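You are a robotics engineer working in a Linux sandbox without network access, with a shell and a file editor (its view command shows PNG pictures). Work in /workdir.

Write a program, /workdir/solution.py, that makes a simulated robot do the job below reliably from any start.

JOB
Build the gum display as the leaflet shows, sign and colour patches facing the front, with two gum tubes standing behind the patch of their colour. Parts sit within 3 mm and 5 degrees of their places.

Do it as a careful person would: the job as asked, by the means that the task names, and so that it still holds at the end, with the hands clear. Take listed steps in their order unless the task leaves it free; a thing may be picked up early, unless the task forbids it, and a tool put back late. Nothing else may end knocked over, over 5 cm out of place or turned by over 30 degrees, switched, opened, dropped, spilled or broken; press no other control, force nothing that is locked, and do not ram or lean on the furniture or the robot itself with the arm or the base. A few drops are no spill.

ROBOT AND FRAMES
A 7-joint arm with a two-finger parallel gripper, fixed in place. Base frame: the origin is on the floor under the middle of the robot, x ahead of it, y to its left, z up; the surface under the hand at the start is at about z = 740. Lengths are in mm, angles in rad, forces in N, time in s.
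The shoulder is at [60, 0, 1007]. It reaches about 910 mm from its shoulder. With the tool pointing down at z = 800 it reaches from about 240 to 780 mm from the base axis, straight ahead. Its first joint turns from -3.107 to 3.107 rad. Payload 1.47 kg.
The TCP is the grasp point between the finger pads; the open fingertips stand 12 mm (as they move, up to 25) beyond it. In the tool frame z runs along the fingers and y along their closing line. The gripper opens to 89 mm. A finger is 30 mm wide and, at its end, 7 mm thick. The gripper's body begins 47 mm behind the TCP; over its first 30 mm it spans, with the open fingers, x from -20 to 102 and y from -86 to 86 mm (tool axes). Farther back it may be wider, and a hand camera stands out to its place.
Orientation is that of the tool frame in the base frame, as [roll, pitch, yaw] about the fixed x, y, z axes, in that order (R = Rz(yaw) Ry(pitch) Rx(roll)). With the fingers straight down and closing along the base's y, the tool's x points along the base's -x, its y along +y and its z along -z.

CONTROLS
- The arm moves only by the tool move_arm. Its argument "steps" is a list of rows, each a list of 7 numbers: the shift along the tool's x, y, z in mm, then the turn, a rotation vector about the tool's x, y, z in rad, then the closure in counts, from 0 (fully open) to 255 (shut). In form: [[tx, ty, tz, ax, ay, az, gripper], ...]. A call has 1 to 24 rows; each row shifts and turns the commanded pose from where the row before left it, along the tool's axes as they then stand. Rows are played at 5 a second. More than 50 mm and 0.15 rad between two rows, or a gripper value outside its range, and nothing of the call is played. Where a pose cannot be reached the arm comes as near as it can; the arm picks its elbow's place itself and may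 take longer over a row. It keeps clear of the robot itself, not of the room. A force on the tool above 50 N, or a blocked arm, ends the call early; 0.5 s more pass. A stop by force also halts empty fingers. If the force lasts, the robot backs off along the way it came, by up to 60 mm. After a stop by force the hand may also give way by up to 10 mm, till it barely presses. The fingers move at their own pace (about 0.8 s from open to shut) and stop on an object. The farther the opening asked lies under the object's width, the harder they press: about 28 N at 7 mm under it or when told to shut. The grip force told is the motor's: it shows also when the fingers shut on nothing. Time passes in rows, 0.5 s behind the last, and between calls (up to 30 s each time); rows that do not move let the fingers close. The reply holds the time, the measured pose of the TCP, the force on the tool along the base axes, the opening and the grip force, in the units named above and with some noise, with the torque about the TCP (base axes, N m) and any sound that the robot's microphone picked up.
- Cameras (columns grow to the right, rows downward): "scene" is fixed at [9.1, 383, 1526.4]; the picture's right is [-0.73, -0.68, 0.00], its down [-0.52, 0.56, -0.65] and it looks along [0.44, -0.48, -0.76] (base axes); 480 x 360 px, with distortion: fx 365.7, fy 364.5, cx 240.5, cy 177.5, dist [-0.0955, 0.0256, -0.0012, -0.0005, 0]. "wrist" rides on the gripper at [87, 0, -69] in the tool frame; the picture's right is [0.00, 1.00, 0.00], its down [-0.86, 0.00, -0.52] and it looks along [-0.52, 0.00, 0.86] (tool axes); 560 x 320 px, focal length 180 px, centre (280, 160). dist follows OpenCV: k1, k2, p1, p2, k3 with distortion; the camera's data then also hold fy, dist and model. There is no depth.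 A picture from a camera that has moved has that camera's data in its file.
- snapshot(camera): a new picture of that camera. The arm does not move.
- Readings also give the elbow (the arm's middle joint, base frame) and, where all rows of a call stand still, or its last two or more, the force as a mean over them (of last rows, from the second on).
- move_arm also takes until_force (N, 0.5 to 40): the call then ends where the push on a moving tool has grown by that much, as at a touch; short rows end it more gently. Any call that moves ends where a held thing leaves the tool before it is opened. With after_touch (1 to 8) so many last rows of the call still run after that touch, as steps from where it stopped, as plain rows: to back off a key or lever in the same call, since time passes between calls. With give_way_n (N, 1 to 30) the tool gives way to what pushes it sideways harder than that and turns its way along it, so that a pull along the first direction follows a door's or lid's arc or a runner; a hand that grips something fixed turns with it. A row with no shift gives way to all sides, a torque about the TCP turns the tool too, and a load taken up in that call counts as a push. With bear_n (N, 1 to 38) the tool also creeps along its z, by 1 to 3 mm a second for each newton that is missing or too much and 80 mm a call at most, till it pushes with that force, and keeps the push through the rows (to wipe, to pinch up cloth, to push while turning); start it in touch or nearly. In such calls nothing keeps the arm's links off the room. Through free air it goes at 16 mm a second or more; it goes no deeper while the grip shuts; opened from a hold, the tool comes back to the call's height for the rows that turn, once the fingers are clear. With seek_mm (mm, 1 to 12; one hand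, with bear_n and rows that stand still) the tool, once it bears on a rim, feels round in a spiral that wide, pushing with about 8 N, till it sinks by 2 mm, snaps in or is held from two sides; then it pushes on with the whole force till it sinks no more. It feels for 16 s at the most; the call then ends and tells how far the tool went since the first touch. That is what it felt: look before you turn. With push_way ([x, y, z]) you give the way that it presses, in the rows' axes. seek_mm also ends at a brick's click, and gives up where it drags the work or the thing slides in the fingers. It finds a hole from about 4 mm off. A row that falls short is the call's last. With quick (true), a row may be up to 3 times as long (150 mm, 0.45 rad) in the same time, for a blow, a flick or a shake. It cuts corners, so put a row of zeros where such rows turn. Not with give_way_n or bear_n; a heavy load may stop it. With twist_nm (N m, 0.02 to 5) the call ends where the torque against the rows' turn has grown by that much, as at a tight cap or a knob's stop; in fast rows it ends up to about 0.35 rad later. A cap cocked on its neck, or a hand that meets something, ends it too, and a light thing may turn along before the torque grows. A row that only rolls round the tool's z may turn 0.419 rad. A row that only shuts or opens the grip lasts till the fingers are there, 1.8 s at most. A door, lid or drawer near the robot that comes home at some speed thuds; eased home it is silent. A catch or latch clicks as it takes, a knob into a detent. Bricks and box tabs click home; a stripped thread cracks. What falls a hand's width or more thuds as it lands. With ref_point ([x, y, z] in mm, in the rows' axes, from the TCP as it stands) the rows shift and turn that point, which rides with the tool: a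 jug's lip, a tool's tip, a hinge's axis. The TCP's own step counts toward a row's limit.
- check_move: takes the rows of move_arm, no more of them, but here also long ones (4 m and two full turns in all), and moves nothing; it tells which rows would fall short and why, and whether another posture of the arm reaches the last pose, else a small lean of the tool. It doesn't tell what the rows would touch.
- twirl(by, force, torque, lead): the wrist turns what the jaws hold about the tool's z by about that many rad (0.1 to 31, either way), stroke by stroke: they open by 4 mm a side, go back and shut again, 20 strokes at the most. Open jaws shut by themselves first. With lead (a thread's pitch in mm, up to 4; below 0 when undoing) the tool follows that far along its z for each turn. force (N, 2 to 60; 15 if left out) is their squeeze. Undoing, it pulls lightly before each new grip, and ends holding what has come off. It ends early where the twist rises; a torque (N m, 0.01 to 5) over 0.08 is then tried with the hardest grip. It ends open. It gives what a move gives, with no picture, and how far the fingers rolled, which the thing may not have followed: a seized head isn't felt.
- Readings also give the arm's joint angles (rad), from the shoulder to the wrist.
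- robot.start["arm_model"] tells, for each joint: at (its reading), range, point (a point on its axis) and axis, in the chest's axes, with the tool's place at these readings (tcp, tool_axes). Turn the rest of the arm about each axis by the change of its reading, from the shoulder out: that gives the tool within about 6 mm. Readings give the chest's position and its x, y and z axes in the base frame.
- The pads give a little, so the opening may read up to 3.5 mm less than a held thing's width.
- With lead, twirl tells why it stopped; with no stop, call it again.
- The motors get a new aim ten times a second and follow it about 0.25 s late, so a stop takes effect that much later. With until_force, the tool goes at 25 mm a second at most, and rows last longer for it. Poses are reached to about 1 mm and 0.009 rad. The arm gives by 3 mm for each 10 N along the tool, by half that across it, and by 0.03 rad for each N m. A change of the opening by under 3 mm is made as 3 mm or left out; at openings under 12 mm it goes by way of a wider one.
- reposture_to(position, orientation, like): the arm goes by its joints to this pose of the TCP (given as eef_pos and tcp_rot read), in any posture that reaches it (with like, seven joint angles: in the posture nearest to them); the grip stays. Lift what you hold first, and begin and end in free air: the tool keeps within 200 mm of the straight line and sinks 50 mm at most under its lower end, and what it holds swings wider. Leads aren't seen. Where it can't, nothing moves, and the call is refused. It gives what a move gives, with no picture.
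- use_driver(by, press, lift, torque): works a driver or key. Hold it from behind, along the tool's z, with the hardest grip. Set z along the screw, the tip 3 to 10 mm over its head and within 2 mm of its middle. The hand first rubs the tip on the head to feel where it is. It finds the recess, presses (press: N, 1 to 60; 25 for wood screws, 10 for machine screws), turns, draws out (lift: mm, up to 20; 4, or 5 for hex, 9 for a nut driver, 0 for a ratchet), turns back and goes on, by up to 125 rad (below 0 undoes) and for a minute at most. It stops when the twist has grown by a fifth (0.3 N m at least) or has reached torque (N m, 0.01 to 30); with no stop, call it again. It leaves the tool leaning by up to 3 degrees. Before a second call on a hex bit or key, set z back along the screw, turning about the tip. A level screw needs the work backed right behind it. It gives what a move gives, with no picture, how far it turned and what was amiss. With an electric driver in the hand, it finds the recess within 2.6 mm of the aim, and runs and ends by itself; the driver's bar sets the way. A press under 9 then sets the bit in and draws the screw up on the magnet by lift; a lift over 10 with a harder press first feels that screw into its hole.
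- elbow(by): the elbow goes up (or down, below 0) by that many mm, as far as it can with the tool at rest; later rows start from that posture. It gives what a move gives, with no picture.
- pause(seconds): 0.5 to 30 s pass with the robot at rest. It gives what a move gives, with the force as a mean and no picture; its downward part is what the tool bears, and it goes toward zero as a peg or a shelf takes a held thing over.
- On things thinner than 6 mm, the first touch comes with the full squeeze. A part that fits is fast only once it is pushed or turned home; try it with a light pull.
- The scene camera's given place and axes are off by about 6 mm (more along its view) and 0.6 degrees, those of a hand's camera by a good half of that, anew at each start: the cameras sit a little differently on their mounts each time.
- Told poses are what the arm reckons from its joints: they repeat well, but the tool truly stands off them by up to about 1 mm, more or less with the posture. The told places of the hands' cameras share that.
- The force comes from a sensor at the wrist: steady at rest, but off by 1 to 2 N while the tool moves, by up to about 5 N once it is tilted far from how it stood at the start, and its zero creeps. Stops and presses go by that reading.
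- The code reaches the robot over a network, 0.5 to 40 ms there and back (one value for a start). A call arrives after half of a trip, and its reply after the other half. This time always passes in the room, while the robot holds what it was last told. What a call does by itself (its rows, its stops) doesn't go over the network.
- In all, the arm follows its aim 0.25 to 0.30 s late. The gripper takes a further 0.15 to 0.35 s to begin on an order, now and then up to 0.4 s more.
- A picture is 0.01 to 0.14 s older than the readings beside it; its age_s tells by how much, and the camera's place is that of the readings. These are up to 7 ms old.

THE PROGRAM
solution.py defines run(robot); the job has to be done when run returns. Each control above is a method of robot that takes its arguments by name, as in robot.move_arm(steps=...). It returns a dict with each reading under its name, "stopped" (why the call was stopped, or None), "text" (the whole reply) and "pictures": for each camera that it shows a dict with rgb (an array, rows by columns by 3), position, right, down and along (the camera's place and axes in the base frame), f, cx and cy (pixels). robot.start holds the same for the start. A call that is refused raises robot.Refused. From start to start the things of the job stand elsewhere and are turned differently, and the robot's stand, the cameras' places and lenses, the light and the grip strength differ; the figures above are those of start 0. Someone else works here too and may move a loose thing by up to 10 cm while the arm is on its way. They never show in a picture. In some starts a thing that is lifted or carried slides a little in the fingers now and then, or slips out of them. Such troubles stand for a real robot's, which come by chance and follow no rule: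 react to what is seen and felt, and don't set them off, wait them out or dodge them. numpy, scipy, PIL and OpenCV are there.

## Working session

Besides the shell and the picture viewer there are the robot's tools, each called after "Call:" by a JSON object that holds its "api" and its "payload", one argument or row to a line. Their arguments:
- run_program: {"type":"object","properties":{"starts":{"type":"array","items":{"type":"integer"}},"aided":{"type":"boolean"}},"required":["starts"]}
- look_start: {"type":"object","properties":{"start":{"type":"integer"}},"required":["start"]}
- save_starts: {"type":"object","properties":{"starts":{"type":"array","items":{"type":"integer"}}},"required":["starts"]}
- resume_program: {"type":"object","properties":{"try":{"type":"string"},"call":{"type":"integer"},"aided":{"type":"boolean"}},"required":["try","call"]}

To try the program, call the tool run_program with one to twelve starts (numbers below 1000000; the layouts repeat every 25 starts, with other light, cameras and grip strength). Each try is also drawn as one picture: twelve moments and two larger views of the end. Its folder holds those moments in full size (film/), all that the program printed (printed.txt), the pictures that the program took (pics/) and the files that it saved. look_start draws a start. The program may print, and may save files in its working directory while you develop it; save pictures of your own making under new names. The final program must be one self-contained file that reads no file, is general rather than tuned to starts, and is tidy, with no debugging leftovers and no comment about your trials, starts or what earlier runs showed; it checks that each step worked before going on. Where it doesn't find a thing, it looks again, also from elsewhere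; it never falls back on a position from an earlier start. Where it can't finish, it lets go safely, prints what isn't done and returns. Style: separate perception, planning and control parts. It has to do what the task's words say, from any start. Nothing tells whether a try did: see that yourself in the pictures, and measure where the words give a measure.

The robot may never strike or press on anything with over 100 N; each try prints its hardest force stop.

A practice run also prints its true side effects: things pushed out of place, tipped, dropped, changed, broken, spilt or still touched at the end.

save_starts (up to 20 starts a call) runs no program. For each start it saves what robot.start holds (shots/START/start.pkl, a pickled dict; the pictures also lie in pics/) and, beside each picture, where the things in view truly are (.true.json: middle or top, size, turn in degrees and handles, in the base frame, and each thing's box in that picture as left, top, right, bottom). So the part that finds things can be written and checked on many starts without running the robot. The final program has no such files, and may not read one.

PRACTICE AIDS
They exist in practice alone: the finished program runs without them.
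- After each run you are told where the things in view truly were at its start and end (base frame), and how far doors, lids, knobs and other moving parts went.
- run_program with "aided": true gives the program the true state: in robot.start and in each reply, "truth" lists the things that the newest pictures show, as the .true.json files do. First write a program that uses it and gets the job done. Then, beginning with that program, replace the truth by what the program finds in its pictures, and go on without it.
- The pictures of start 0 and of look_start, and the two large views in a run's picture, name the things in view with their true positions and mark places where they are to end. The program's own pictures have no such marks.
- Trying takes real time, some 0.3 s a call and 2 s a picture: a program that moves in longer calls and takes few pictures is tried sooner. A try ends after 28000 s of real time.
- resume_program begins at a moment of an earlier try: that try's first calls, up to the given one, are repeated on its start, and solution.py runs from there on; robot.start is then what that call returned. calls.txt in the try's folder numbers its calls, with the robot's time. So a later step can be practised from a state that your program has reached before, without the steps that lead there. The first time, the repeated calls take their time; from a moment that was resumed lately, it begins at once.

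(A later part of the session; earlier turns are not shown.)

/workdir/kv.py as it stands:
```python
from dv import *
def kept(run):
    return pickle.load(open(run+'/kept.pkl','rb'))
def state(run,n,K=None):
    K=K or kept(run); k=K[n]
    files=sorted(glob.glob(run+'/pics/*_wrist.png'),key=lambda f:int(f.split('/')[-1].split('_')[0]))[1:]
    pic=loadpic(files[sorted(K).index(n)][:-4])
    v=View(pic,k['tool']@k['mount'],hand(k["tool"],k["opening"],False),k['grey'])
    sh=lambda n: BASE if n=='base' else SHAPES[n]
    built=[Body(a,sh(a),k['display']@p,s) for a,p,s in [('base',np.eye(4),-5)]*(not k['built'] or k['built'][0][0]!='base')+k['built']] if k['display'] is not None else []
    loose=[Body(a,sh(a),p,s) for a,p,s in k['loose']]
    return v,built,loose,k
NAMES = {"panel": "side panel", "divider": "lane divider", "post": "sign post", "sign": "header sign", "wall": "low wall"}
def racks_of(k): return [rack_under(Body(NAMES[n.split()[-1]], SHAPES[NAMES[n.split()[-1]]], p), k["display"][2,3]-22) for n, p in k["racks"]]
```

```bash
cd /workdir && cat src/e_arm.py src/f_bench.py
```

```text
# ======================================================================================
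# Control
# ======================================================================================

SHUT = 255
MOST_ROWS = 24
OPENINGS, CLOSURES = (0, 11.9, 22.7, 36.7, 54, 72.1, FULL_OPENING), (SHUT, 220, 190, 150, 100, 50, 0)
PARKING_LEVEL = 1080.0
PLAIN_POSTURE = (-0.3, 0.0, 2.0, 0.0, 1.4, 0.0)  # of all joints but the first


def closure_for(opening):
    return float(np.interp(opening, OPENINGS, CLOSURES))


def opening_for(closure):
    return float(np.interp(closure, CLOSURES[::-1], OPENINGS[::-1]))


def nearest_on(path, tool):
    """The pose on the path that the tool has got to; the tool's own if it has left the path."""
    poses = [nudged(before, share * offset(before, after))
             for before, after in zip(path, path[1:]) for share in np.linspace(0, 1, 11)]
    misses = [separation(tool, other) for other in poses]
    return poses[np.argmin(misses)] if min(misses) < 2.5 else tool


class Arm:
    """Moves the tool along paths of poses and keeps track of what it was told."""

    def __init__(self, robot):
        self.robot = robot
        self.reading = robot.start
        self.aim = self.tool
        self.closure = closure_for(self.opening)
        self.grip_width = 0.0  # of what the fingers hold

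    @property
    def tool(self):
        return pose(self.reading["eef_pos"], Rotation.from_euler("xyz", self.reading["tcp_rot"]).as_matrix())

    @property
    def opening(self):
        return self.reading["gripper_width"]

    def order(self, control, **arguments):
        try:
            return control(**arguments)
        except self.robot.Refused as refusal:
            raise Setback(f"the robot refused an order: {refusal}") from refusal

    def rows(self, path):
        """Rows for the path, rounded as the robot takes them, and the poses that they lead through."""
        rows, poses = [], [self.aim]
        for target in path:
            twist = offset(poses[-1], target)
            twist = np.r_[twist[:3].round(1), twist[3:].round(3)]
            rows.append([*map(float, twist), self.closure])
            poses.append(nudged(poses[-1], twist))
        return rows, poses

    def play(self, path, **options):
        """Follows the path; False if it was stopped on the way."""
        for first in range(0, len(path), MOST_ROWS):
            rows, poses = self.rows(path[first:first + MOST_ROWS])
            self.reading = self.order(self.robot.move_arm, steps=rows, **options)
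            stopped = self.reading["stopped"]
            log_reading(self)  #DEV
            stopped = stopped or separation(self.tool, poses[-1]) > 20
            self.aim = nearest_on(poses, self.tool) if stopped else poses[-1]
            if self.opening < 0.5 * self.grip_width:
                self.grip_width = 0.0
                raise Setback("it slipped out of the fingers")
            if stopped:
                return False
        return True

    def reaches(self, *poses):
        """Whether the tool can go to these poses, one after another, with some reach to spare."""
        path, poses = [], tuple(shifted(target, 4 * unit(target[:3, 3] * (1, 1, 0))) for target in poses)
        for before, after in zip((self.aim,) + poses, poses):
            path += between(before, after, np.linspace(0, 1, 1 + min(3, MOST_ROWS // len(poses)))[1:])
        with suppress(Setback):
            return "every row is in reach" in self.order(self.robot.check_move, steps=self.rows(path)[0])["text"]
        return False

    def unwind(self):
        """Goes high over the bench and takes a plain posture there, with all joints far from their ends."""
        angle, rise = azimuth(self.aim), Z * max(PARKING_LEVEL - self.aim[2, 3], 0)
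        share = next((share for share in (1, 0.6, 0.3) if self.reaches(shifted(self.aim, share * rise))), 0)
        inward = turn(Z * angle) @ X * -120 * (share < 1)  # a stretched arm has to draw in on its way up
        self.move(shifted(self.aim, share * rise), shifted(self.aim, rise + inward))
        rotation = Rotation.from_matrix(tool_turn(angle + np.pi)).as_euler("xyz")
        position = turn(Z * angle) @ (420, 0, PARKING_LEVEL)
        with suppress(Setback):
            self.reading = self.order(self.robot.reposture_to, position=position.tolist(), orientation=rotation.tolist(),
                                      like=[float(angle), *PLAIN_POSTURE])
        note("unwound", self.reading["joint angles"], self.reading["stopped"])  #DEV
        self.aim = self.tool

    def path(self, poses, stride):
        return [stop for before, after in zip((self.aim,) + poses, poses) for stop in way(before, after, stride)]

    def move(self, *poses, stride=42.0):
        """Goes through free air by way of the poses and comes to rest at the last."""
        if not self.play(self.path(poses, stride) + [poses[-1]] * 2):
            nearly = [index for index, via in enumerate(poses[:-1]) if separation(self.tool, via) < 20]
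            if nearly and not self.reading["stopped"]:  # a pose on the way lay just out of reach
                return self.move(*poses[nearly[-1] + 1:], stride=stride)
            setback = Bump("the arm met something") if self.reading["stopped"] else OutOfReach("the arm fell short")
            self.rest(4)
            raise setback
        error = offset(self.tool, poses[-1])
        if np.linalg.norm(error[:3]) > 1.3 or np.abs(error[3:]).max() > 0.009:
            note("move error", error * [1, 1, 1, 1e3, 1e3, 1e3])  #DEV
            self.aim = self.tool
            self.play(self.path(poses[-1:], stride) + [poses[-1]] * 2)

    def feel(self, *poses, stride=2.0, force=4.0):
        """Goes slowly by way of the poses till the tool touches something; False if it did."""
        return self.play(self.path(poses, stride), until_force=force)

    def shift(self, shift, stride=2.0, force=4.0):
        """Feels its way straight along the shift."""
        return self.feel(shifted(self.aim, shift), stride=stride, force=force)

    def snug_up(self, direction, most):
        """Creeps along the direction, a mm at a time, till something pushes back; False if nothing does."""
        self.rest()
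        unloaded = np.array(self.reading["force"])
        for _ in range(most):
            self.play([shifted(self.aim, direction)] * 2)
            note("   snug", self.tool[:3, 3] @ direction, (unloaded - self.reading["force"]) @ direction, self.reading["force"])  #DEV
            if (unloaded - self.reading["force"]) @ direction > 2:
                return True
        return False

    def seek(self):
        """Pushes down on what the tool rests on and feels round for a way in."""
        self.play([self.aim] * 2, bear_n=8, seek_mm=4, push_way=[*map(float, -self.aim[2, :3])])
        self.aim = self.tool

    def bear(self, path, direction, force):
        """Follows the path while the tool keeps pushing along the direction."""
        self.play(path, bear_n=force, push_way=[*map(float, direction @ self.aim[:3, :3])])
        self.aim = self.tool

    def rest(self, rows=2):
        self.play([self.aim] * rows)

    def open_to(self, opening):
        self.closure, self.grip_width = closure_for(opening), 0.0
        self.rest(3)
        note("   opened", opening, self.opening, np.array(self.reading["joint angles"]))  #DEV

    def grip(self, width):
        """Shuts the fingers; False if they did not stop on something of that width."""
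        self.closure = SHUT
        self.rest(3)
        note("   closed", self.opening, self.reading["finger_force"], self.reading["force"])  #DEV
        if abs(self.opening - width) > 0.15 * width + 1:
            return False
        self.grip_width = width
        return True

    def line_up(self, goal, points):
        """Brings points that ride with the tool as near to their level place as the motors' steps allow."""
        best, least = None, np.inf
        for _ in range(4):
            tool = self.tool
            misses = (carry(goal, points) - carry(tool, points))[:, :2]
            worst = np.linalg.norm(misses, axis=1).max()
            if worst < least:
                best, least = self.aim, worst
            if least < 0.5:
                return
            spin = turn(Z * 0.7 * wrapped(tool_yaw(goal) - tool_yaw(tool)))
            self.play([pose(self.aim[:3, 3] + [*0.7 * misses.mean(axis=0), 0], spin @ self.aim[:3, :3])] * 3)
        note("   line up", least)  #DEV
        self.play([best] * 3)


# ======================================================================================
# The job: keeping track of the bench
# ======================================================================================

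MAT_LEVEL = 747.0
ROUND = (((-2, 0.1), (-1.2, 0.25), (-2.2, -0.3)), ((0, 0.5), (0, 0.65)),  # four stances, with some to fall back on
         ((0, 0.0), (0, 0.15), (0.8, 0.5)), ((2, 0.1), (1.2, 0.25), (2.2, -0.3)))
KIT = [step.name for step in building_steps() + stocking_steps(FLAVOURS)]


def kit_without(bodies):
    names = list(KIT)
    for body in bodies:
        names.remove(body.name)
    return names


class Bench:
    """What is known of the bench, and the looking by which it is kept up to date."""

    def __init__(self, robot, arm):
        self.robot, self.arm = robot, arm
        self.mount = inverse(arm.tool) @ told_place(robot.start["pictures"]["wrist"])
        self.grey = None
        self.display = None
        self.base = Body("base", BASE, pose(), -5)
        self.built = []    # the parts that are in place, in the display's frame
        self.loose, self.racks = [], []
        self.held = None   # the part in the fingers, in the tool's frame
        self.stray = None  # a part that has left the fingers and not been seen since, where it is thought to be

    @property
    def mat(self):
        return self.display[2, 3] - BASE_HEIGHT

    def assembly(self):
        return [] if self.display is None else moved([self.base] + self.built, pose(), self.display)

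    def things(self, but=None):
        return [body for body in self.assembly() + self.loose + [self.stray] if body and body is not but]

    def obstacles(self, but=None):
        return self.things(but) + self.racks

    def way_to(self, start, end, held, but=None):
        """The empty hand keeps well away from all. A part is carried low, so that it has not far to fall."""
        if not held:
            return route(start, end, [hand(pose(), FULL_OPENING)], self.things(but), MAT_LEVEL + 88, 80)
        load = [hand(pose(), min(np.ptp(held.corners[:, 1]), FULL_OPENING)), held]
        floor = self.mat + (0 if held.kind == "tube" else TUBE_HEIGHT)  # the tubes are only watched when it is their turn
        return route(start, end, load, self.obstacles(but), floor, 20)

    def travel(self, end):
        self.arm.move(*self.way_to(self.arm.aim, end, self.held))

    # Taking pictures

    def snap(self):
        picture = self.robot.snapshot(camera="wrist")["pictures"]["wrist"]
        keep(self)  #DEV
        tool = self.arm.tool
        return View(picture, tool @ self.mount, hand(tool, self.arm.opening, wedged=False), self.grey)

    def look(self, target, distance, stances):
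        """A view of the target from the first stance (yaw and lean) that the arm can take, or None."""
        for share, (yaw, lean) in product((1, 1.25), stances):
            camera = tool_turn(yaw, lean) @ self.mount[:3, :3]
            tool = pose(target - share * distance * camera[:, 2], camera) @ inverse(self.mount)
            opening = opening_for(self.arm.closure)
            if ((self.display is None or clear_of_bench(tool, opening, self.display))
                    and hand_room(tool, opening, self.obstacles()) > 12
                    and self.arm.reaches(*self.way_to(self.arm.aim, tool, self.held))):
                with suppress(OutOfReach):
                    self.travel(tool)
                    return self.snap()
                self.arm.unwind()
        return None

    def look_down(self, target, distance):
        yaw = np.arctan2(target[1], target[0]) if self.display is None else heading(self.display)
        return self.look(target, distance, [(yaw + np.pi + spin, lean) for spin in (0, 1.2, -1.2) for lean in (0.4, 0.15)])

    def look_at_front(self, frame, point, distance):
        stances = [(heading(frame) + spin, lean) for lean in (0, -0.25) for spin in (0.7, -0.7, 0, 1.0, -1.0)]
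        return self.look(carry(frame, point), distance, stances)

    def look_round(self, target):
        """Views of the target from several sides."""
        self.arm.closure = closure_for(FULL_OPENING)
        yaw = np.arctan2(target[1], target[0]) + np.pi
        views = [self.look(target, 270, [(yaw + spin, lean) for spin, lean in stances]) for stances in ROUND]
        return [view for view in views if view]

    # Finding the display

    def spot_base(self, target):
        """The rough pose of the base, but for a half turn, if it lies near the target."""
        view = self.look_down(target, 410)
        guesses = Chart([view], target, 300, cell=3).candidates(BASE, target[2], 3) if view else []
        fits = [locate([view], self.base.at(guess), [], 12, 4) for guess in guesses]
        note("base", [(round(float(f.support), 2), f.count) for f in fits])  #DEV
        return max(fits, key=lambda result: result.count, default=None)

    def find_display(self):
        """Looks where the scene camera sees a likely base, then all over the bench."""
        level = MAT_LEVEL + BASE_HEIGHT
        picture = self.robot.snapshot(camera="scene")["pictures"]["scene"]
        chart = Chart([View(picture, told_place(picture))], 350 * X, 600, cell=5)
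        targets = [guess[:3, 3] for guess in chart.candidates(BASE, level, 1)]
        targets += [turn(Z * angle) @ (520, 0, level) for angle in (0, 0.6, -0.6, 1.2, -1.2, 1.8, -1.8)]
        for target in targets:
            best = self.spot_base(target)
            if best and best.support > 0.6 and best.count > 80 and self.measure_display(best.pose):
                return
        raise Trouble("the display's base was not found")

    def measure_display(self, rough):
        """Looks at the base from all sides, which also tells how the camera sits on the hand."""
        sightings, views = [], []
        for yaw, lean in ((np.pi, 0.4), (np.pi / 2, 0.4), (np.pi / 2, 0), (np.pi, 0), (-np.pi / 2, 0), (-np.pi / 2, 0.4)):
            view = self.look(carry(rough, 10 * X), 275 - 70 * lean, [(heading(rough) + yaw, lean)])
            if not view:
                continue
            if not sightings:
                turns = [locate([view], self.base.at(guess), [], 9, 4) for guess in (rough, rough @ BASE_TURNED)]
                note("turns", [(round(float(f.support), 2), f.count) for f in turns])  #DEV
                rough = max(turns, key=lambda result: result.count).pose
            near = locate([view], self.base.at(rough), [], 9, 4).pose
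            seen = fit([view], [self.base.at(near)], [], near, np.repeat([10, 0.03], 3))
            if seen.support > 0.6:
                sightings.append((view.hand.pose, seen))
                views.append(view)
        if len(sightings) < 4:
            return False
        self.grey = mat_colour(views, rough)
        self.mount, self.display = calibrate(sightings, self.mount, rough)
        note("display", self.display[:3, 3], np.degrees(heading(self.display)), "grey", self.grey)  #DEV
        return True

    def track(self, view, point):
        """Sets the display's pose by this view, most exactly at the given point of it; False if it isn't seen."""
        bodies = self.assembly()
        scenery = self.things()[len(bodies):] + moved([self.held] * bool(self.held), pose(), view.hand.pose)
        shifts, yaws = np.linspace(-10, 10, 17), np.linspace(-0.04, 0.04, 9)
        starts = self.display, search([view], bodies, scenery, self.display, {0: shifts, 1: shifts, 5: yaws}, 20)
        spread = (4, 4, 2, 0.005, 0.005, 0.015)
        result = max((fit([view], bodies, scenery, self.display, spread, start, (3, 2, 1.2)) for start in starts),
                     key=lambda result: result.count)
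        seen, known = carry(result.pose, point), carry(self.display, point)
        seen += (seen - view.eye) * (known - seen)[2] / (seen - view.eye)[2]
        note("   display", (seen - known) @ self.display[:3, :3], wrapped(heading(result.pose) - heading(self.display)) * 1e3, result.support, result.count)  #DEV
        if result.support > 0.5:
            self.display = upright(seen, heading(result.pose)) @ pose(-point)
        return result.support > 0.5

    def find_display_again(self):
        """Looks for the display from above; False if it doesn't show."""
        former, best = self.display, self.spot_base(self.display[:3, 3])
        view = self.snap()
        for guess in [former] + ([best.pose, best.pose @ BASE_TURNED] if best else []):
            self.display = upright((*guess[:2, 3], former[2, 3]), heading(guess))
            if abs(wrapped(heading(guess) - heading(former))) < 1.5 and self.track(view, np.zeros(3)):
                return True
        self.display = former
        return False

    # Finding the parts

    def add_loose(self, part):
        """Notes a part that was found; one that looks the same from behind is taken to face the front."""
        if part.stands and part.shape.period < 4 and part.pose[:3, 0] @ self.display[:3, 0] < 0:
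            part.pose = part.pose @ HALF_TURN
        note("found", part.name, offset(self.display, part.pose) * [1, 1, 1, 57.3, 57.3, 57.3], part.centre)  #DEV
        self.loose.append(part)

    def survey(self, spots, distance):
        """Looks down at the spots and adds the standing parts that aren't known yet, the tallest first."""
        views = [view for spot in spots if (view := self.look_down(spot, distance))]
        middle = np.mean(spots, axis=0)
        chart = Chart(views, middle, np.abs(spots - middle).max() + 140)
        for name in sorted(kit_without(self.built + self.loose), key=lambda name: -SHAPES[name].size[2]):
            if views and (part := chart.find(name, self.mat, self.things())):
                self.add_loose(part)
                self.racks += [rack_under(part, self.mat)] * (part.sunk > 2)

    def survey_bench(self, stagger=0.0):
        """Surveys the bench in lines across the display; a stagger puts them between the first ones."""
        columns = np.arange(-270 - 90 * stagger, 361 + 90 * stagger - 90, 180)
        lines = [[(x + 65 * stagger, y, 30) for y in columns[::(-1) ** row]] for row, x in enumerate((20, -110, -240))]
        self.survey(carry(self.display, np.vstack(lines)), 265 - 35 * stagger)

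    def search_near(self, former, point):
        """Looks round the point for a part that may lie in any way, and adds it; False if it isn't there."""
        for _ in range(2):
            views = self.look_round(np.array([*point[:2], max(point[2], self.mat + 30)]))
            part = views and find_fallen(views, former, self.obstacles(self.stray), np.array([*point[:2], self.mat]))
            if not part:
                return False
            point, last_point = part.centre, point
            if np.linalg.norm((point - last_point)[:2]) < 70:
                break
        self.add_loose(replace(part, sunk=footing(part.name)[1] if part.stands else -1))
        return True

    def search_everywhere(self, former):
        """Searches the bench for a part that may lie in any way, nearest to its former place first."""
        spots = carry(self.display, [(x, y, 0) for x in (20, -170) for y in (-400, -200, 0, 200, 400)])
        spots = sorted(spots, key=lambda spot: np.linalg.norm(spot - former.centre))
        return any(self.search_near(former, spot) for spot in spots)

    def find_stray(self):
        """Looks for a part that has got away, and first at the display, which may have been pushed with it."""
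        if self.stray:
            self.find_display_again()
            if not self.search_near(self.stray, self.stray.centre):
                self.search_everywhere(self.stray)
        self.stray = None

    def find(self, name, point):
        """The loose part of that name nearest to the point, a fallen one first; looks again if none is known."""
        searches = (lambda: None, lambda: self.survey_bench(1), self.survey_bench,
                    lambda: self.search_everywhere(Body(name, SHAPES[name], pose(point))))
        for look_again in searches:
            look_again()
            if parts := [body for body in self.loose if body.name == name]:
                return min(parts, key=lambda body: (body.stands, np.linalg.norm(body.position - point)))
        raise Missing(f"no {name} was found")

    def read_front(self, part, height, read):
        """Looks at the part's faces in turn till one can be read, and takes that one as its front."""
        for distance in (210, 210, 260, 260):
            view = self.look_at_front(part.pose, height * Z, distance)
            if view and (reading := read(view, part, self.things(part))):
                return reading
            part.pose = part.pose @ HALF_TURN
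        return None

    # Checking

    def sight(self, view, body):
        """The fit of a body that should rest where it was last seen."""
        frame = upright(body.position, tool_yaw(view.hand.pose))
        span = np.linalg.norm((body.corners - body.position)[:, :2], axis=1).max()
        spread = (1.5, 1.5, 0.1, 0.002, 0.002, min(1.5 / span, 0.03) if body.shape.period or not body.stands else 1e-4)
        result = fit([view], [body], self.things(body), frame, spread, reaches=(4, 2.5, 1.5))
        note("   see", body.name, offset(frame, result.pose) * [1, 1, 1, 1e3, 1e3, 1e3], result.support, result.count, result.expected, SHARES)  #DEV
        return replace(result, pose=moved([body], frame, result.pose)[0].pose)

    def confirm(self, part):
        """Checks that the part and its free-standing neighbours are where they were; finds them again if not."""
        view = self.snap()
        seen = self.sight(view, part)
        gone = [part] * (seen.support < (0.55 if part.stands else 0.4))
        for body in nearby(self.loose, part.position, 190):
            if body is not part and body.sunk < 2:
                result = self.sight(view, body)
                gone += [body] * (result.expected > 25 and result.support < 0.3)
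        part.pose = seen.pose
        for body in gone:
            note("gone", body.name, body.position)  #DEV
            self.loose.remove(body)
            count = len(self.loose)
            if body.stands:
                self.survey(np.array([*body.position[:2], self.mat + 50]) + extruded(circle(75, 4), 2, 0), 250)
            if len(self.loose) == count:
                self.search_near(body, body.centre)
        return not gone

    def sight_held(self, view, held, slack):
        """A held part as this view shows it, in the tool's frame; it may be off along the pads by the slack."""
        tool = view.hand.pose
        body = held.at(tool @ held.pose)
        frame = upright(body.position, tool_yaw(tool))
        length = np.abs((body.corners - body.position) @ frame[:3, 0]).max()
        result = fit([view], [body], self.things(), frame, (slack, 1, 0.1, 0.004, 0.06 / length, 0.006),
                     reaches=(4, 2.5, 1.5, 1.2))
        note("   held", offset(frame, result.pose) * [1, 1, 1, 1e3, 1e3, 1e3], result.support, result.count)  #DEV
        return moved([body], frame, inverse(tool) @ result.pose)[0]

    def sight_placed(self, step):
        """Whether the part that was let go shows at its goal, and how far beside it."""
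        view = None
        if step.body.kind == "sign":
            view = self.look_at_front(self.display, step.mouth, 260)
        elif step.body.kind == "tube":
            view = self.look_down(carry(self.display, step.place + TUBE_HEIGHT * Z), 200)
        view = view or self.snap()
        self.track(view, step.mouth)
        self.stray = body = step.body.at(self.display @ step.goal)
        spread = (*[max(step.play, 0.5)] * 2, 0.5, 0.005, 0.005, 0.005 * bool(step.shape.period) + 1e-4)
        result = fit([view], [body], self.things(body), body.pose, spread, reaches=(4, 2.5, 1.5))
        note("   placed", offset(body.pose, result.pose) * [1, 1, 1, 1e3, 1e3, 1e3], result.support, result.count, SHARES)  #DEV
        return result.support > 0.5, offset(body.pose, result.pose)[:2] * bool(step.play)
```

```bash
cd /workdir && cat src/g_job.py; cat t_sh.py
```

```text
# ======================================================================================
# The job: handling the parts
# ======================================================================================

class Job:
    """Takes the leaflet's steps in their order."""

    def __init__(self, robot):
        self.arm = Arm(robot)
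        self.bench = Bench(robot, self.arm)
        self.colours = None     # of the low wall's patches, from left to right
        self.grasp = None       # the latest one, with the part where it was taken from
        self.grip_view = None   # of the held part as it was gripped
        self.gripped = None     # the held part as it was gripped, in the tool's frame
        self.slide = 0.0        # how far it has slid down since
        self.misses = []        # the tool's poses at grasps that have failed in this step
        self.set_aside = []     # the places to which things were moved out of the way in this step

    def run(self):
        bench = self.bench
        if RESUME: return dev_resume(self)  #DEV
        self.arm.unwind()
        bench.find_display()
        bench.survey_bench()
        if TESTS: return dev_tests(self)  #DEV
        if FORCED: dev_forced(self)  #DEV
        for step in building_steps():
            self.take_step(step)
        stocking = stocking_steps(self.colours)
        for step in stocking:
            try:
                self.take_step(step)
            except Missing as missing:
                print(f"{step.name}: {missing}")
        for step in stocking:  # a tube may have been nudged while its neighbours went in
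            if step.body in bench.built:
                bench.built.remove(step.body)
                bench.loose.append(step.body.at(bench.display @ step.goal))
                self.take_step(step)

    def take_step(self, step):
        note("=====", step.name, np.array(step.place), "call", CALLS[0])  #DEV
        self.misses, self.set_aside, setbacks = [], [], []
        while len(setbacks) < 14 and sum(isinstance(setback, Bump) for setback in setbacks) < 3:
            try:
                if setbacks:
                    self.start_afresh()
                self.try_step(step)
                return
            except Setback as setback:
                print(f"{step.name}: {setback}")
                note("SETBACK", setback)  #DEV
                setbacks.append(setback)
        raise Trouble(f"the {step.name} could not be put in place")

    def start_afresh(self):
        """After a setback: frees the hand, takes it up, and looks for what has left it."""
        arm, bench = self.arm, self.bench
        if bench.held and arm.grip_width:
            self.set_down(self.grasp.part.pose)
        elif bench.held:
            note("DROPPED at", arm.tool[:3, 3], "from", self.grasp.part.position)  #DEV
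            part = bench.held.at(arm.tool @ bench.held.pose)
            bench.held, bench.stray = None, part.at(shifted(part.pose, Z * (bench.mat - part.corners[:, 2].min())))
            arm.shift(40 * Z, 10, force=10)
        arm.unwind()
        bench.find_stray()

    def try_step(self, step):
        bench = self.bench
        part = bench.find(step.name, carry(bench.display, step.place))
        if step.holds(part, bench.display):
            bench.loose.remove(part)
            bench.stray = part
            home = abs(part.position[2] - carry(bench.display, step.place)[2]) < 1.5
        else:
            self.pick(part, step)
            home = self.insert(step)
        self.check(step, home)
        bench.stray = None
        bench.built.append(step.body)

    # Picking up

    def untried(self, tool):
        return all(separation(tool, miss) > 12 for miss in self.misses)

    def first_reachable(self, part, moves, entry):
        """The first of the pairs of a grasp and a goal that the arm can carry out, or None."""
        @lru_cache(maxsize=None)
        def worth_trying(grasp):
            return self.untried(grasp.tool) and self.arm.reaches(grasp.above, grasp.tool)

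        for grasp, goal in islice((move for move in islice(moves, 3000) if worth_trying(move[0])), 100):
            seat, held = goal @ grasp.hold, grasp.part.at(inverse(grasp.hold))
            carrying = self.bench.way_to(grasp.tool, shifted(seat, Z * (entry + 30)), held, but=part)
            if self.arm.reaches(grasp.above, grasp.tool, *carrying, seat):
                note("grasp", CALLS[0], grasp.hold[:3, 3], "width", grasp.width, "from", grasp.tool[:3, 2], "to", seat[:3, 2], goal[:3, 2], getattr(grasp, "rooms", ""))  #DEV
                return grasp, goal
        return None

    def face_front(self, part):
        """Reads a standing part's print, if it has one, and turns its frame to suit; False if it can't be read."""
        if part.name == "low wall":
            self.colours = self.bench.read_front(part, PATCH_HEIGHT, read_patches)
            return bool(self.colours)
        if part.kind == "sign":
            reading = self.bench.read_front(part, 45, read_print)
            if reading == "inverted":
                part.pose = part.pose @ part.shape.turned(np.pi * X)
            return reading == "upright"
        return True

    def take_for(self, step, part):
        """Takes a standing part in a way that suits its place; False if that can't be done."""
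        bench = self.bench
        if not (part.stands and self.face_front(part)):
            return False
        moves = roomy_moves(part, GRIPS[part.kind], bench.display @ step.goal, bench.obstacles(part), bench.mount)
        if move := self.first_reachable(part, moves, step.entry):
            self.take(part, move[0])
        return bool(move)

    def pick(self, part, step):
        """Takes the part or, if it is hemmed in, its twin; where neither can be done, moves it or a neighbour."""
        bench = self.bench
        if self.take_for(step, part):
            return
        self.arm.unwind()
        if self.tip_up(part) or self.move_aside(part):
            raise Setback("it had to be moved before it could be taken the right way")
        twins = [body for body in bench.loose if body.name == part.name and body is not part]
        if not over_base(part, bench.display) and any(self.take_for(step, twin) for twin in twins):
            return
        if self.make_room(part):
            raise Setback("room had to be made round it")
        raise Trouble(f"the hand has no room to take the {part.name}")

    def make_room(self, part):
        """Pushes the part to where the hand can get at it, or takes a neighbour away; False if neither can be done."""
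        bench = self.bench
        others, goals = bench.obstacles(part), list(resting_poses(part, bench.racks, bench.things(part), bench.display))
        movable = [body for body in bench.loose
                   if body is not part and not any(nearby([body], place, 15) for place in self.set_aside)]
        pushes = list(shoves(part, others, bench.display))
        return (any(self.shove(part, push) for push in pushes if within_grasp(push.outcome, goals, others, bench.display))
                or any(self.move_aside(body, part) for body in blockers(part, goals, movable, others, bench.display))
                or any(self.shove(part, push) for push in reversed(pushes)))

    def reach_behind(self, part, tool):
        """Brings the shut fingers down beside a part that is to be pushed, just clear of what lies under them."""
        arm, bench = self.arm, self.bench
        arm.closure = SHUT
        bench.travel(shifted(tool, Z * (part.corners[:, 2].max() + 20 + fingertip(0) - tool[2, 3])))
        bench.loose.remove(part)
        bench.stray = part
        arm.feel(shifted(tool, 10 * Z), stride=4, force=4) and arm.feel(shifted(tool, -2 * Z), stride=1, force=3)
        note("   floor", (arm.tool - tool)[2, 3], arm.reading["force"])  #DEV
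        arm.play([shifted(arm.aim, Z)] * 3)

    def shove(self, part, push):
        """Pushes the part along; False if the arm can't, or has tried that before."""
        arm = self.arm
        if not (self.untried(push.tool) and arm.reaches(shifted(push.tool, 100 * Z), push.tool, shifted(push.tool, push.shift))):
            return False
        self.misses.append(push.tool)
        note("SHOVE", push.shift @ self.bench.display[:3, :3], CALLS[0])  #DEV
        self.reach_behind(part, push.tool)
        if arm.shift(push.shift, 4, force=6):
            self.bench.stray = push.outcome
        arm.shift(-4 * unit(push.shift), force=10)
        arm.shift(50 * Z, 5, force=10)
        return True

    def tip_up(self, part):
        """Stands up a plate that lies flat before a firm side; False if it doesn't lie so."""
        arm, bench = self.arm, self.bench
        tipping = next((tipping for tipping in tippings(part, bench.obstacles(part), bench.display)
                        if arm.reaches(shifted(tipping.tool, 100 * Z), tipping.tool)), None)
        if not tipping:
            return False
        self.reach_behind(part, tipping.tool)
        if not arm.shift((tipping.run + 12) * tipping.way, 1, force=6):
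            note("   wall", (arm.tool - tipping.tool)[:3, 3] @ tipping.way - tipping.run, arm.reading["force"])  #DEV
            origin = arm.tool[:3, 3]  #DEV
            arm.bear([arm.aim] * 4, tipping.way, 6)
            for angles in np.linspace(0, 1.5, 7)[:-1, None] + np.linspace(0, 0.25, int(tipping.radius / 6) + 2):
                path = [shifted(arm.aim, tipping.shift(angle) - tipping.shift(angles[0])) for angle in angles[1:]]
                arm.bear(path, -tipping.outward(angles.mean()), 6)
                note("   arc", angles[-1], np.array([tipping.way, Z]) @ (arm.tool[:3, 3] - origin - tipping.shift(angles[-1])), np.array([tipping.way, Z]) @ arm.reading["force"], arm.reading["text"][-120:].split("]]")[-1])  #DEV
            bench.stray = part.at(pose(part.position + (tipping.run - 10) * tipping.way,
                                       turn(np.cross(Z, tipping.way) * np.pi / 2) @ part.pose[:3, :3]))
        arm.shift(25 * Z, 4, force=15)
        return True

    def move_aside(self, part, wanted=None):
        """Sets the part down at a free place, upright if it can; away from a wanted part and the base, if one is given."""
        bench = self.bench
        shunned = [(wanted, 70), (bench.assembly()[0], 30)] if wanted else []
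        goals = [(cost, goal) for cost, goal in resting_poses(part, bench.racks, bench.things(part), bench.display)
                 if all(clearance(body, [part.at(goal)], reach=gap) == gap for body, gap in shunned)]
        move = self.first_reachable(part, homeward_moves(part, goals, bench.obstacles(part), bench.display), 20)
        if move:
            self.take(part, move[0])
            self.set_down(move[1])
            self.set_aside.append(move[1][:3, 3])
        return bool(move)

    def take(self, part, grasp):
        """Takes a last look at the part, grips it, sees how the fingers hold it, and lifts it."""
        arm, bench = self.arm, self.bench
        arm.closure = closure_for(grasp.opening)
        bench.travel(grasp.above)
        part.pose = grasp.part.pose @ grasp.slouch
        if not bench.confirm(part):
            raise Setback("things have been moved")
        bench.loose.remove(part)
        bench.stray = part
        self.grasp = grasp = replace(grasp, part=part.at(part.pose @ inverse(grasp.slouch)))
        self.misses.append(grasp.tool)
        arm.feel(shifted(grasp.above, -11 * way_out(grasp.tool)), grasp.tool, stride=4, force=6)
        arm.rest()
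        note("   at grasp", offset(grasp.tool, arm.tool) * [1, 1, 1, 1e3, 1e3, 1e3])  #DEV
        if arm.tool[2, 3] > grasp.tool[2, 3] + 4 or not arm.grip(grasp.width):
            self.let_go(grasp.opening)
            raise Setback("the fingers did not close on it")
        along_pads = offset(grasp.tool, arm.tool) * (1, 0, 1, 0, 1, 0)
        held = replace(part, pose=inverse(nudged(grasp.hold, along_pads)), sunk=part.sunk + 2 * part.stands)
        bench.stray, self.grip_view, self.slide = None, bench.snap(), 0.0
        bench.held = self.gripped = replace(bench.sight_held(self.grip_view, held, 1.0), sunk=-1)
        if not arm.shift(26 * way_out(arm.aim), 4, force=15):
            arm.feel(grasp.tool)
            self.let_go(grasp.opening)
            raise Setback("it did not come free")
        self.misses.pop()

    def let_go(self, opening):
        """Opens the fingers and takes the hand up, gently till the fingertips are over the part."""
        arm, bench = self.arm, self.bench
        if bench.held:
            bench.held, bench.stray = None, bench.held.at(arm.tool @ bench.held.pose)
        arm.open_to(opening)
        direction = way_out(arm.aim)
        rise = bench.stray.corners[:, 2].max() + 2 - hand(arm.tool, opening).corners[:, 2].min()
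        arm.shift(direction * max(rise, 5) / direction[2], 5, force=10)
        arm.move(shifted(arm.aim, 22 * Z))

    # Putting down

    def follow_slide(self, view):
        """Brings the held part's pose up to date; True if it has slid in the fingers since the last look."""
        slide = slide_between(self.grip_view, view, self.gripped) if self.grasp.part.stands else 0.0
        if abs(slide - self.slide) < 1.5:
            return False
        self.slide = slide
        self.bench.held = self.gripped.at(shifted(self.gripped.pose, -slide * self.grip_view.hand.pose[2, :3]))
        return True

    def seat(self, goal):
        """The tool's pose when the held part is at the goal."""
        return goal @ inverse(self.bench.held.pose)

    def gap(self, goal):
        return self.arm.tool[2, 3] - self.seat(goal)[2, 3]

    def hover(self, goal, height):
        """Carries the held part to a height over its goal, and gives the view from there."""
        self.bench.travel(shifted(self.seat(goal), (height + 22) * Z))
        for _ in range(3):
            self.arm.feel(shifted(self.seat(goal), height * Z), stride=4)
            self.arm.rest()
            view = self.bench.snap()
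            if not self.follow_slide(view):
                break
        return view

    def line_up(self, target):
        """Takes the held part exactly to where it is when the tool is at the target."""
        if self.arm.feel(target):
            self.arm.rest()
            self.arm.line_up(target, feet(self.bench.held, target))

    def start_in_slot(self, seat, depth):
        """Dips one end of a plate into its slot, slides it to the slot's end and lets the other end follow.

        An end that comes down on the rim is tried again a little to either side. False if that doesn't help."""
        arm, (middle, side) = self.arm, foot_line(self.bench.held, seat)
        along, length = unit(side), np.linalg.norm(side)
        tilted = swung(seat, middle, np.cross(Z, along) * 5 / length)
        swings = np.outer((0, 1.1, -1.1, 2.2, -2.2, 0), Z / length)
        for swing in swings:
            self.line_up(shifted(swung(tilted, middle - side / 2, swing), Z * (depth + 6.5) - 2.5 * along))
            entered = arm.shift(-14 * Z, 0.7, force=3)
            note("   dipped", offset(seat, arm.tool) * [1, 1, 1, 1e3, 1e3, 1e3], arm.reading["force"], arm.reading["torque"])  #DEV
            if entered or arm.shift(1.5 * Z, force=15) and arm.snug_up(along, 8):
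                break
        snug = arm.aim
        for swing in swings[:-1]:
            if not entered:
                arm.feel(swung(snug, middle + side / 2, swing), force=15)
                entered = arm.shift(-5.5 * Z, 1, force=3) or snug[2, 3] - arm.tool[2, 3] > 4
                note("   entered", offset(seat, arm.tool) * [1, 1, 1, 1e3, 1e3, 1e3], arm.reading["force"], arm.reading["torque"])  #DEV
        if entered:
            arm.feel(shifted(arm.aim @ inverse(tilted) @ seat, -0.7 * along - 2 * Z), stride=0.7, force=8)
        return entered

    def find_notches(self, along):
        """Tries a plate that has come to rest early a little to either side, in case its notches have missed."""
        arm = self.arm
        raised = shifted(arm.aim, 3 * Z)
        for side in (1.6, -1.6, 3.2, -3.2, 0):
            arm.shift(Z * (raised[2, 3] - arm.aim[2, 3]), force=15)
            arm.feel(shifted(raised, side * along), stride=1)
            sank = arm.shift(-8 * Z, 1)
            note("   NOTCH", side, sank, arm.tool[:3, 3] - raised[:3, 3])  #DEV
            if sank:
                arm.shift(-SIGN_NOTCH * Z, force=8)
                return

    def lower(self, goal, step):
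        """Lowers the held part to its goal, feeling for the way in where it is caught; gives the height left."""
        arm, seat = self.arm, self.seat(goal)
        if not step.slot or np.linalg.norm(foot_line(self.bench.held, seat)[1]) < 100:
            self.line_up(shifted(seat, Z * (step.entry + 4)))
        elif not self.start_in_slot(seat, step.entry):
            return step.entry
        arm.shift(-(self.gap(goal) + self.slide + 6) * Z, force=4 if step.play else 8)
        note("   gap", self.gap(goal), arm.reading["force"], offset(seat, arm.tool) * [1, 1, 1, 1e3, 1e3, 1e3])  #DEV
        if step.body.kind == "sign" and step.entry > FORK_DEPTH and self.gap(goal) > SIGN_NOTCH - 3:
            self.find_notches(goal[:3, 1])
        if self.gap(goal) > step.shortfall:
            self.follow_slide(self.bench.snap())
        before = np.inf
        while step.shortfall < self.gap(goal) < before - 1.5 and not step.play:
            before = self.gap(goal)
            arm.seek()
            note("   SEEK gap", self.gap(goal), arm.reading["force"], offset(seat, arm.tool) * [1, 1, 1, 1e3, 1e3, 1e3])  #DEV
            if np.linalg.norm((arm.tool - seat)[:2, 3]) > 4.5:
                break
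        return self.gap(goal)

    def set_down(self, goal):
        """Puts the held part down outside the display and lets go."""
        part = self.bench.held.at(goal)
        if abs(part.corners[:, 2].min() - self.bench.mat - RACK_FLOOR) < 2:
            step = Step(part.name, (0, 0, 0), footing(part.name)[1], slot=True)
        else:
            step = Step(part.name, (0, 0, 0), 3, play=3, shortfall=20)
        for _ in range(3):
            view = self.hover(goal, step.entry + 10)
            self.bench.held = self.bench.sight_held(view, self.bench.held, 0.01 if self.slide else 0.2)
            if self.lower(goal, step) < step.shortfall or step.play:
                break
        self.let_go(self.grasp.opening)

    def insert(self, step):
        """Puts the held part in its place and lets go; False if it may not have gone all the way down."""
        arm, bench = self.arm, self.bench
        for _ in range(3):
            view = self.hover(bench.display @ step.goal, step.entry + 8)
            if not bench.track(view, step.mouth):
                if not bench.find_display_again():
                    raise Setback("the display was not found again")
                continue
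            bench.held = bench.sight_held(view, bench.held, 0.01 if self.slide else 0.2)
            gap = self.lower(bench.display @ step.goal, step)
            if gap < step.shortfall:
                self.let_go(self.grasp.release)
                return bool(step.play) or abs(gap) < 2.5 and not self.slide
            arm.shift(Z * max(view.hand.pose[2, 3] - arm.aim[2, 3], 3), 3, force=15)
        raise Setback("it does not go in")

    # Checking

    def check(self, step, home):
        """Makes sure that a part that was let go sits in its place, by sight and, in doubt, by touch."""
        for _ in range(4):
            seen, miss = self.bench.sight_placed(step)
            if not (seen and home) and not self.press_home():
                raise Setback("it does not sit in its place")
            if not seen or np.linalg.norm(miss) < 1.3 or not self.set_right(step, miss):
                return
            home = True

    def grasp_in_place(self, style):
        """A grasp in that style on the part that was let go, as it stands in its place; None if there is none."""
        part = self.bench.stray
        grasps = grasps_in_place(part, replace(GRIPS[part.kind], **style), self.bench.obstacles(part))
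        return next((grasp for grasp in grasps if self.arm.reaches(grasp.above, grasp.tool)), None)

    def press_home(self):
        """Presses on the top of the part that was let go; False if the top isn't where it belongs."""
        arm, bench, grasp = self.arm, self.bench, self.grasp_in_place(TOUCHING)
        if not grasp:
            return False
        arm.closure = SHUT
        bench.travel(grasp.above)
        touched = not arm.feel(shifted(grasp.tool, -8 * Z), force=6)
        excess = clearance(hand(arm.tool, 0), [bench.stray], reach=60)
        note("   PRESS", touched, excess)  #DEV
        arm.move(grasp.above)
        if touched and excess > 2.5:
            bench.stray = bench.stray.at(shifted(bench.stray.pose, excess * Z))
        return touched and abs(excess) < 2.5

    def set_right(self, step, miss):
        """Moves a part that stands beside its place by that miss; False if the hand has no room for it."""
        arm, bench, grasp = self.arm, self.bench, self.grasp_in_place(SHALLOW if step.play else {})
        note("   SET RIGHT", miss, bool(grasp))  #DEV
        if not grasp:
            return False
        start = shifted(grasp.tool, bench.display[:3, :2] @ miss)
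        arm.closure = closure_for(grasp.opening)
        bench.travel(shifted(start, Z * (grasp.depth + 12)))
        if arm.feel(start) and arm.grip(grasp.width):
            end = shifted(nudged(grasp.tool, offset(start, arm.tool) * (1, 0, 1, 0, 1, 0)), 3 * Z)
            arm.feel(shifted(start, 3 * Z), end, stride=1.5, force=15)
            arm.rest()
            arm.line_up(end, [(0, 0, fingertip(grasp.width))])
            note("   shifted", offset(end, arm.tool) * [1, 1, 1, 1e3, 1e3, 1e3])  #DEV
            arm.shift(-4.5 * Z, 1, force=3)
        self.let_go(grasp.release)
        return True

    def stand_down(self):
        """Puts back what the fingers still hold, or else sets it down under the hand, and takes the hand clear."""
        with suppress(Trouble):
            if self.bench.held and self.arm.grip_width:
                self.set_down(self.grasp.part.pose)
        with suppress(Trouble):
            if self.arm.grip_width:
                self.arm.shift(-300 * Z, 5)
                self.let_go(self.grasp.opening)
        with suppress(Trouble):
            self.arm.shift(100 * Z, 20, force=10)


def run(robot):
    robot = counted(robot)  #DEV
    job = Job(robot)
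    try:
        job.run()
    except Trouble as trouble:
        print(f"Stopped: {trouble}.")
    finally:
        dump()  #DEV
        job.stand_down()
        dump()  #DEV
        left = kit_without(job.bench.built)
        print(f"Not in place: {', '.join(left)}." if left else "The display is built and stocked.")
from kv import *
import sys,re
def last_state(r,call=None):
    K=kept(r); L=open(r+'/log.txt').read().split('\n')
    n=max(k for k in K if call is None or k<=call); v,built,loose,k=state(r,n,K); D=k['display']
    i=L.index('   snap %d'%n); f=next((l for l in L[i:] if l.startswith(('found','   snap %d'%(n+1),'====='))),None)
    if f and f.startswith('found') and k['stray']:
        t=np.array(re.findall(r'\[(.*?)\]',f)[0].split(),float); nm=k['stray'][0]
        loose.append(Body(nm,SHAPES[nm],nudged(D,t/[1,1,1,57.3,57.3,57.3])))
    return built,loose,racks_of(k),D
if __name__=='__main__':
  for a in sys.argv[2:]:
    r,*c=a.split(':'); built,loose,racks,D=last_state(r,int(c[0]) if c else None)
    for part in [b for b in loose if b.kind==sys.argv[1]]:
        things=built+[b for b in loose if b is not part]; others=things+racks; t=time.time()
        goals=list(resting_poses(part,racks,things,D))
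        ok=within_grasp(part,goals,others,D); print('##',a,offset(D,part.pose)*[1,1,1,57,57,57],'graspable',ok,'goals',len(goals),'%.0fs'%(time.time()-t))
        if ok: continue
        for s in shoves(part,others,D): print('   shove',s.shift@D[:3,:3],'tool',offset(D,s.tool)[:3]+[0,0,22-fingertip(0)],round(np.degrees(wrapped(tool_yaw(s.tool)-heading(D)))),within_grasp(s.outcome,goals,others,D))
        print('   blockers',[(b.name,carry(inverse(D),b.position).round()) for b in blockers(part,goals,[b for b in loose if b is not part],others,D)],'%.0fs'%(time.time()-t))
```

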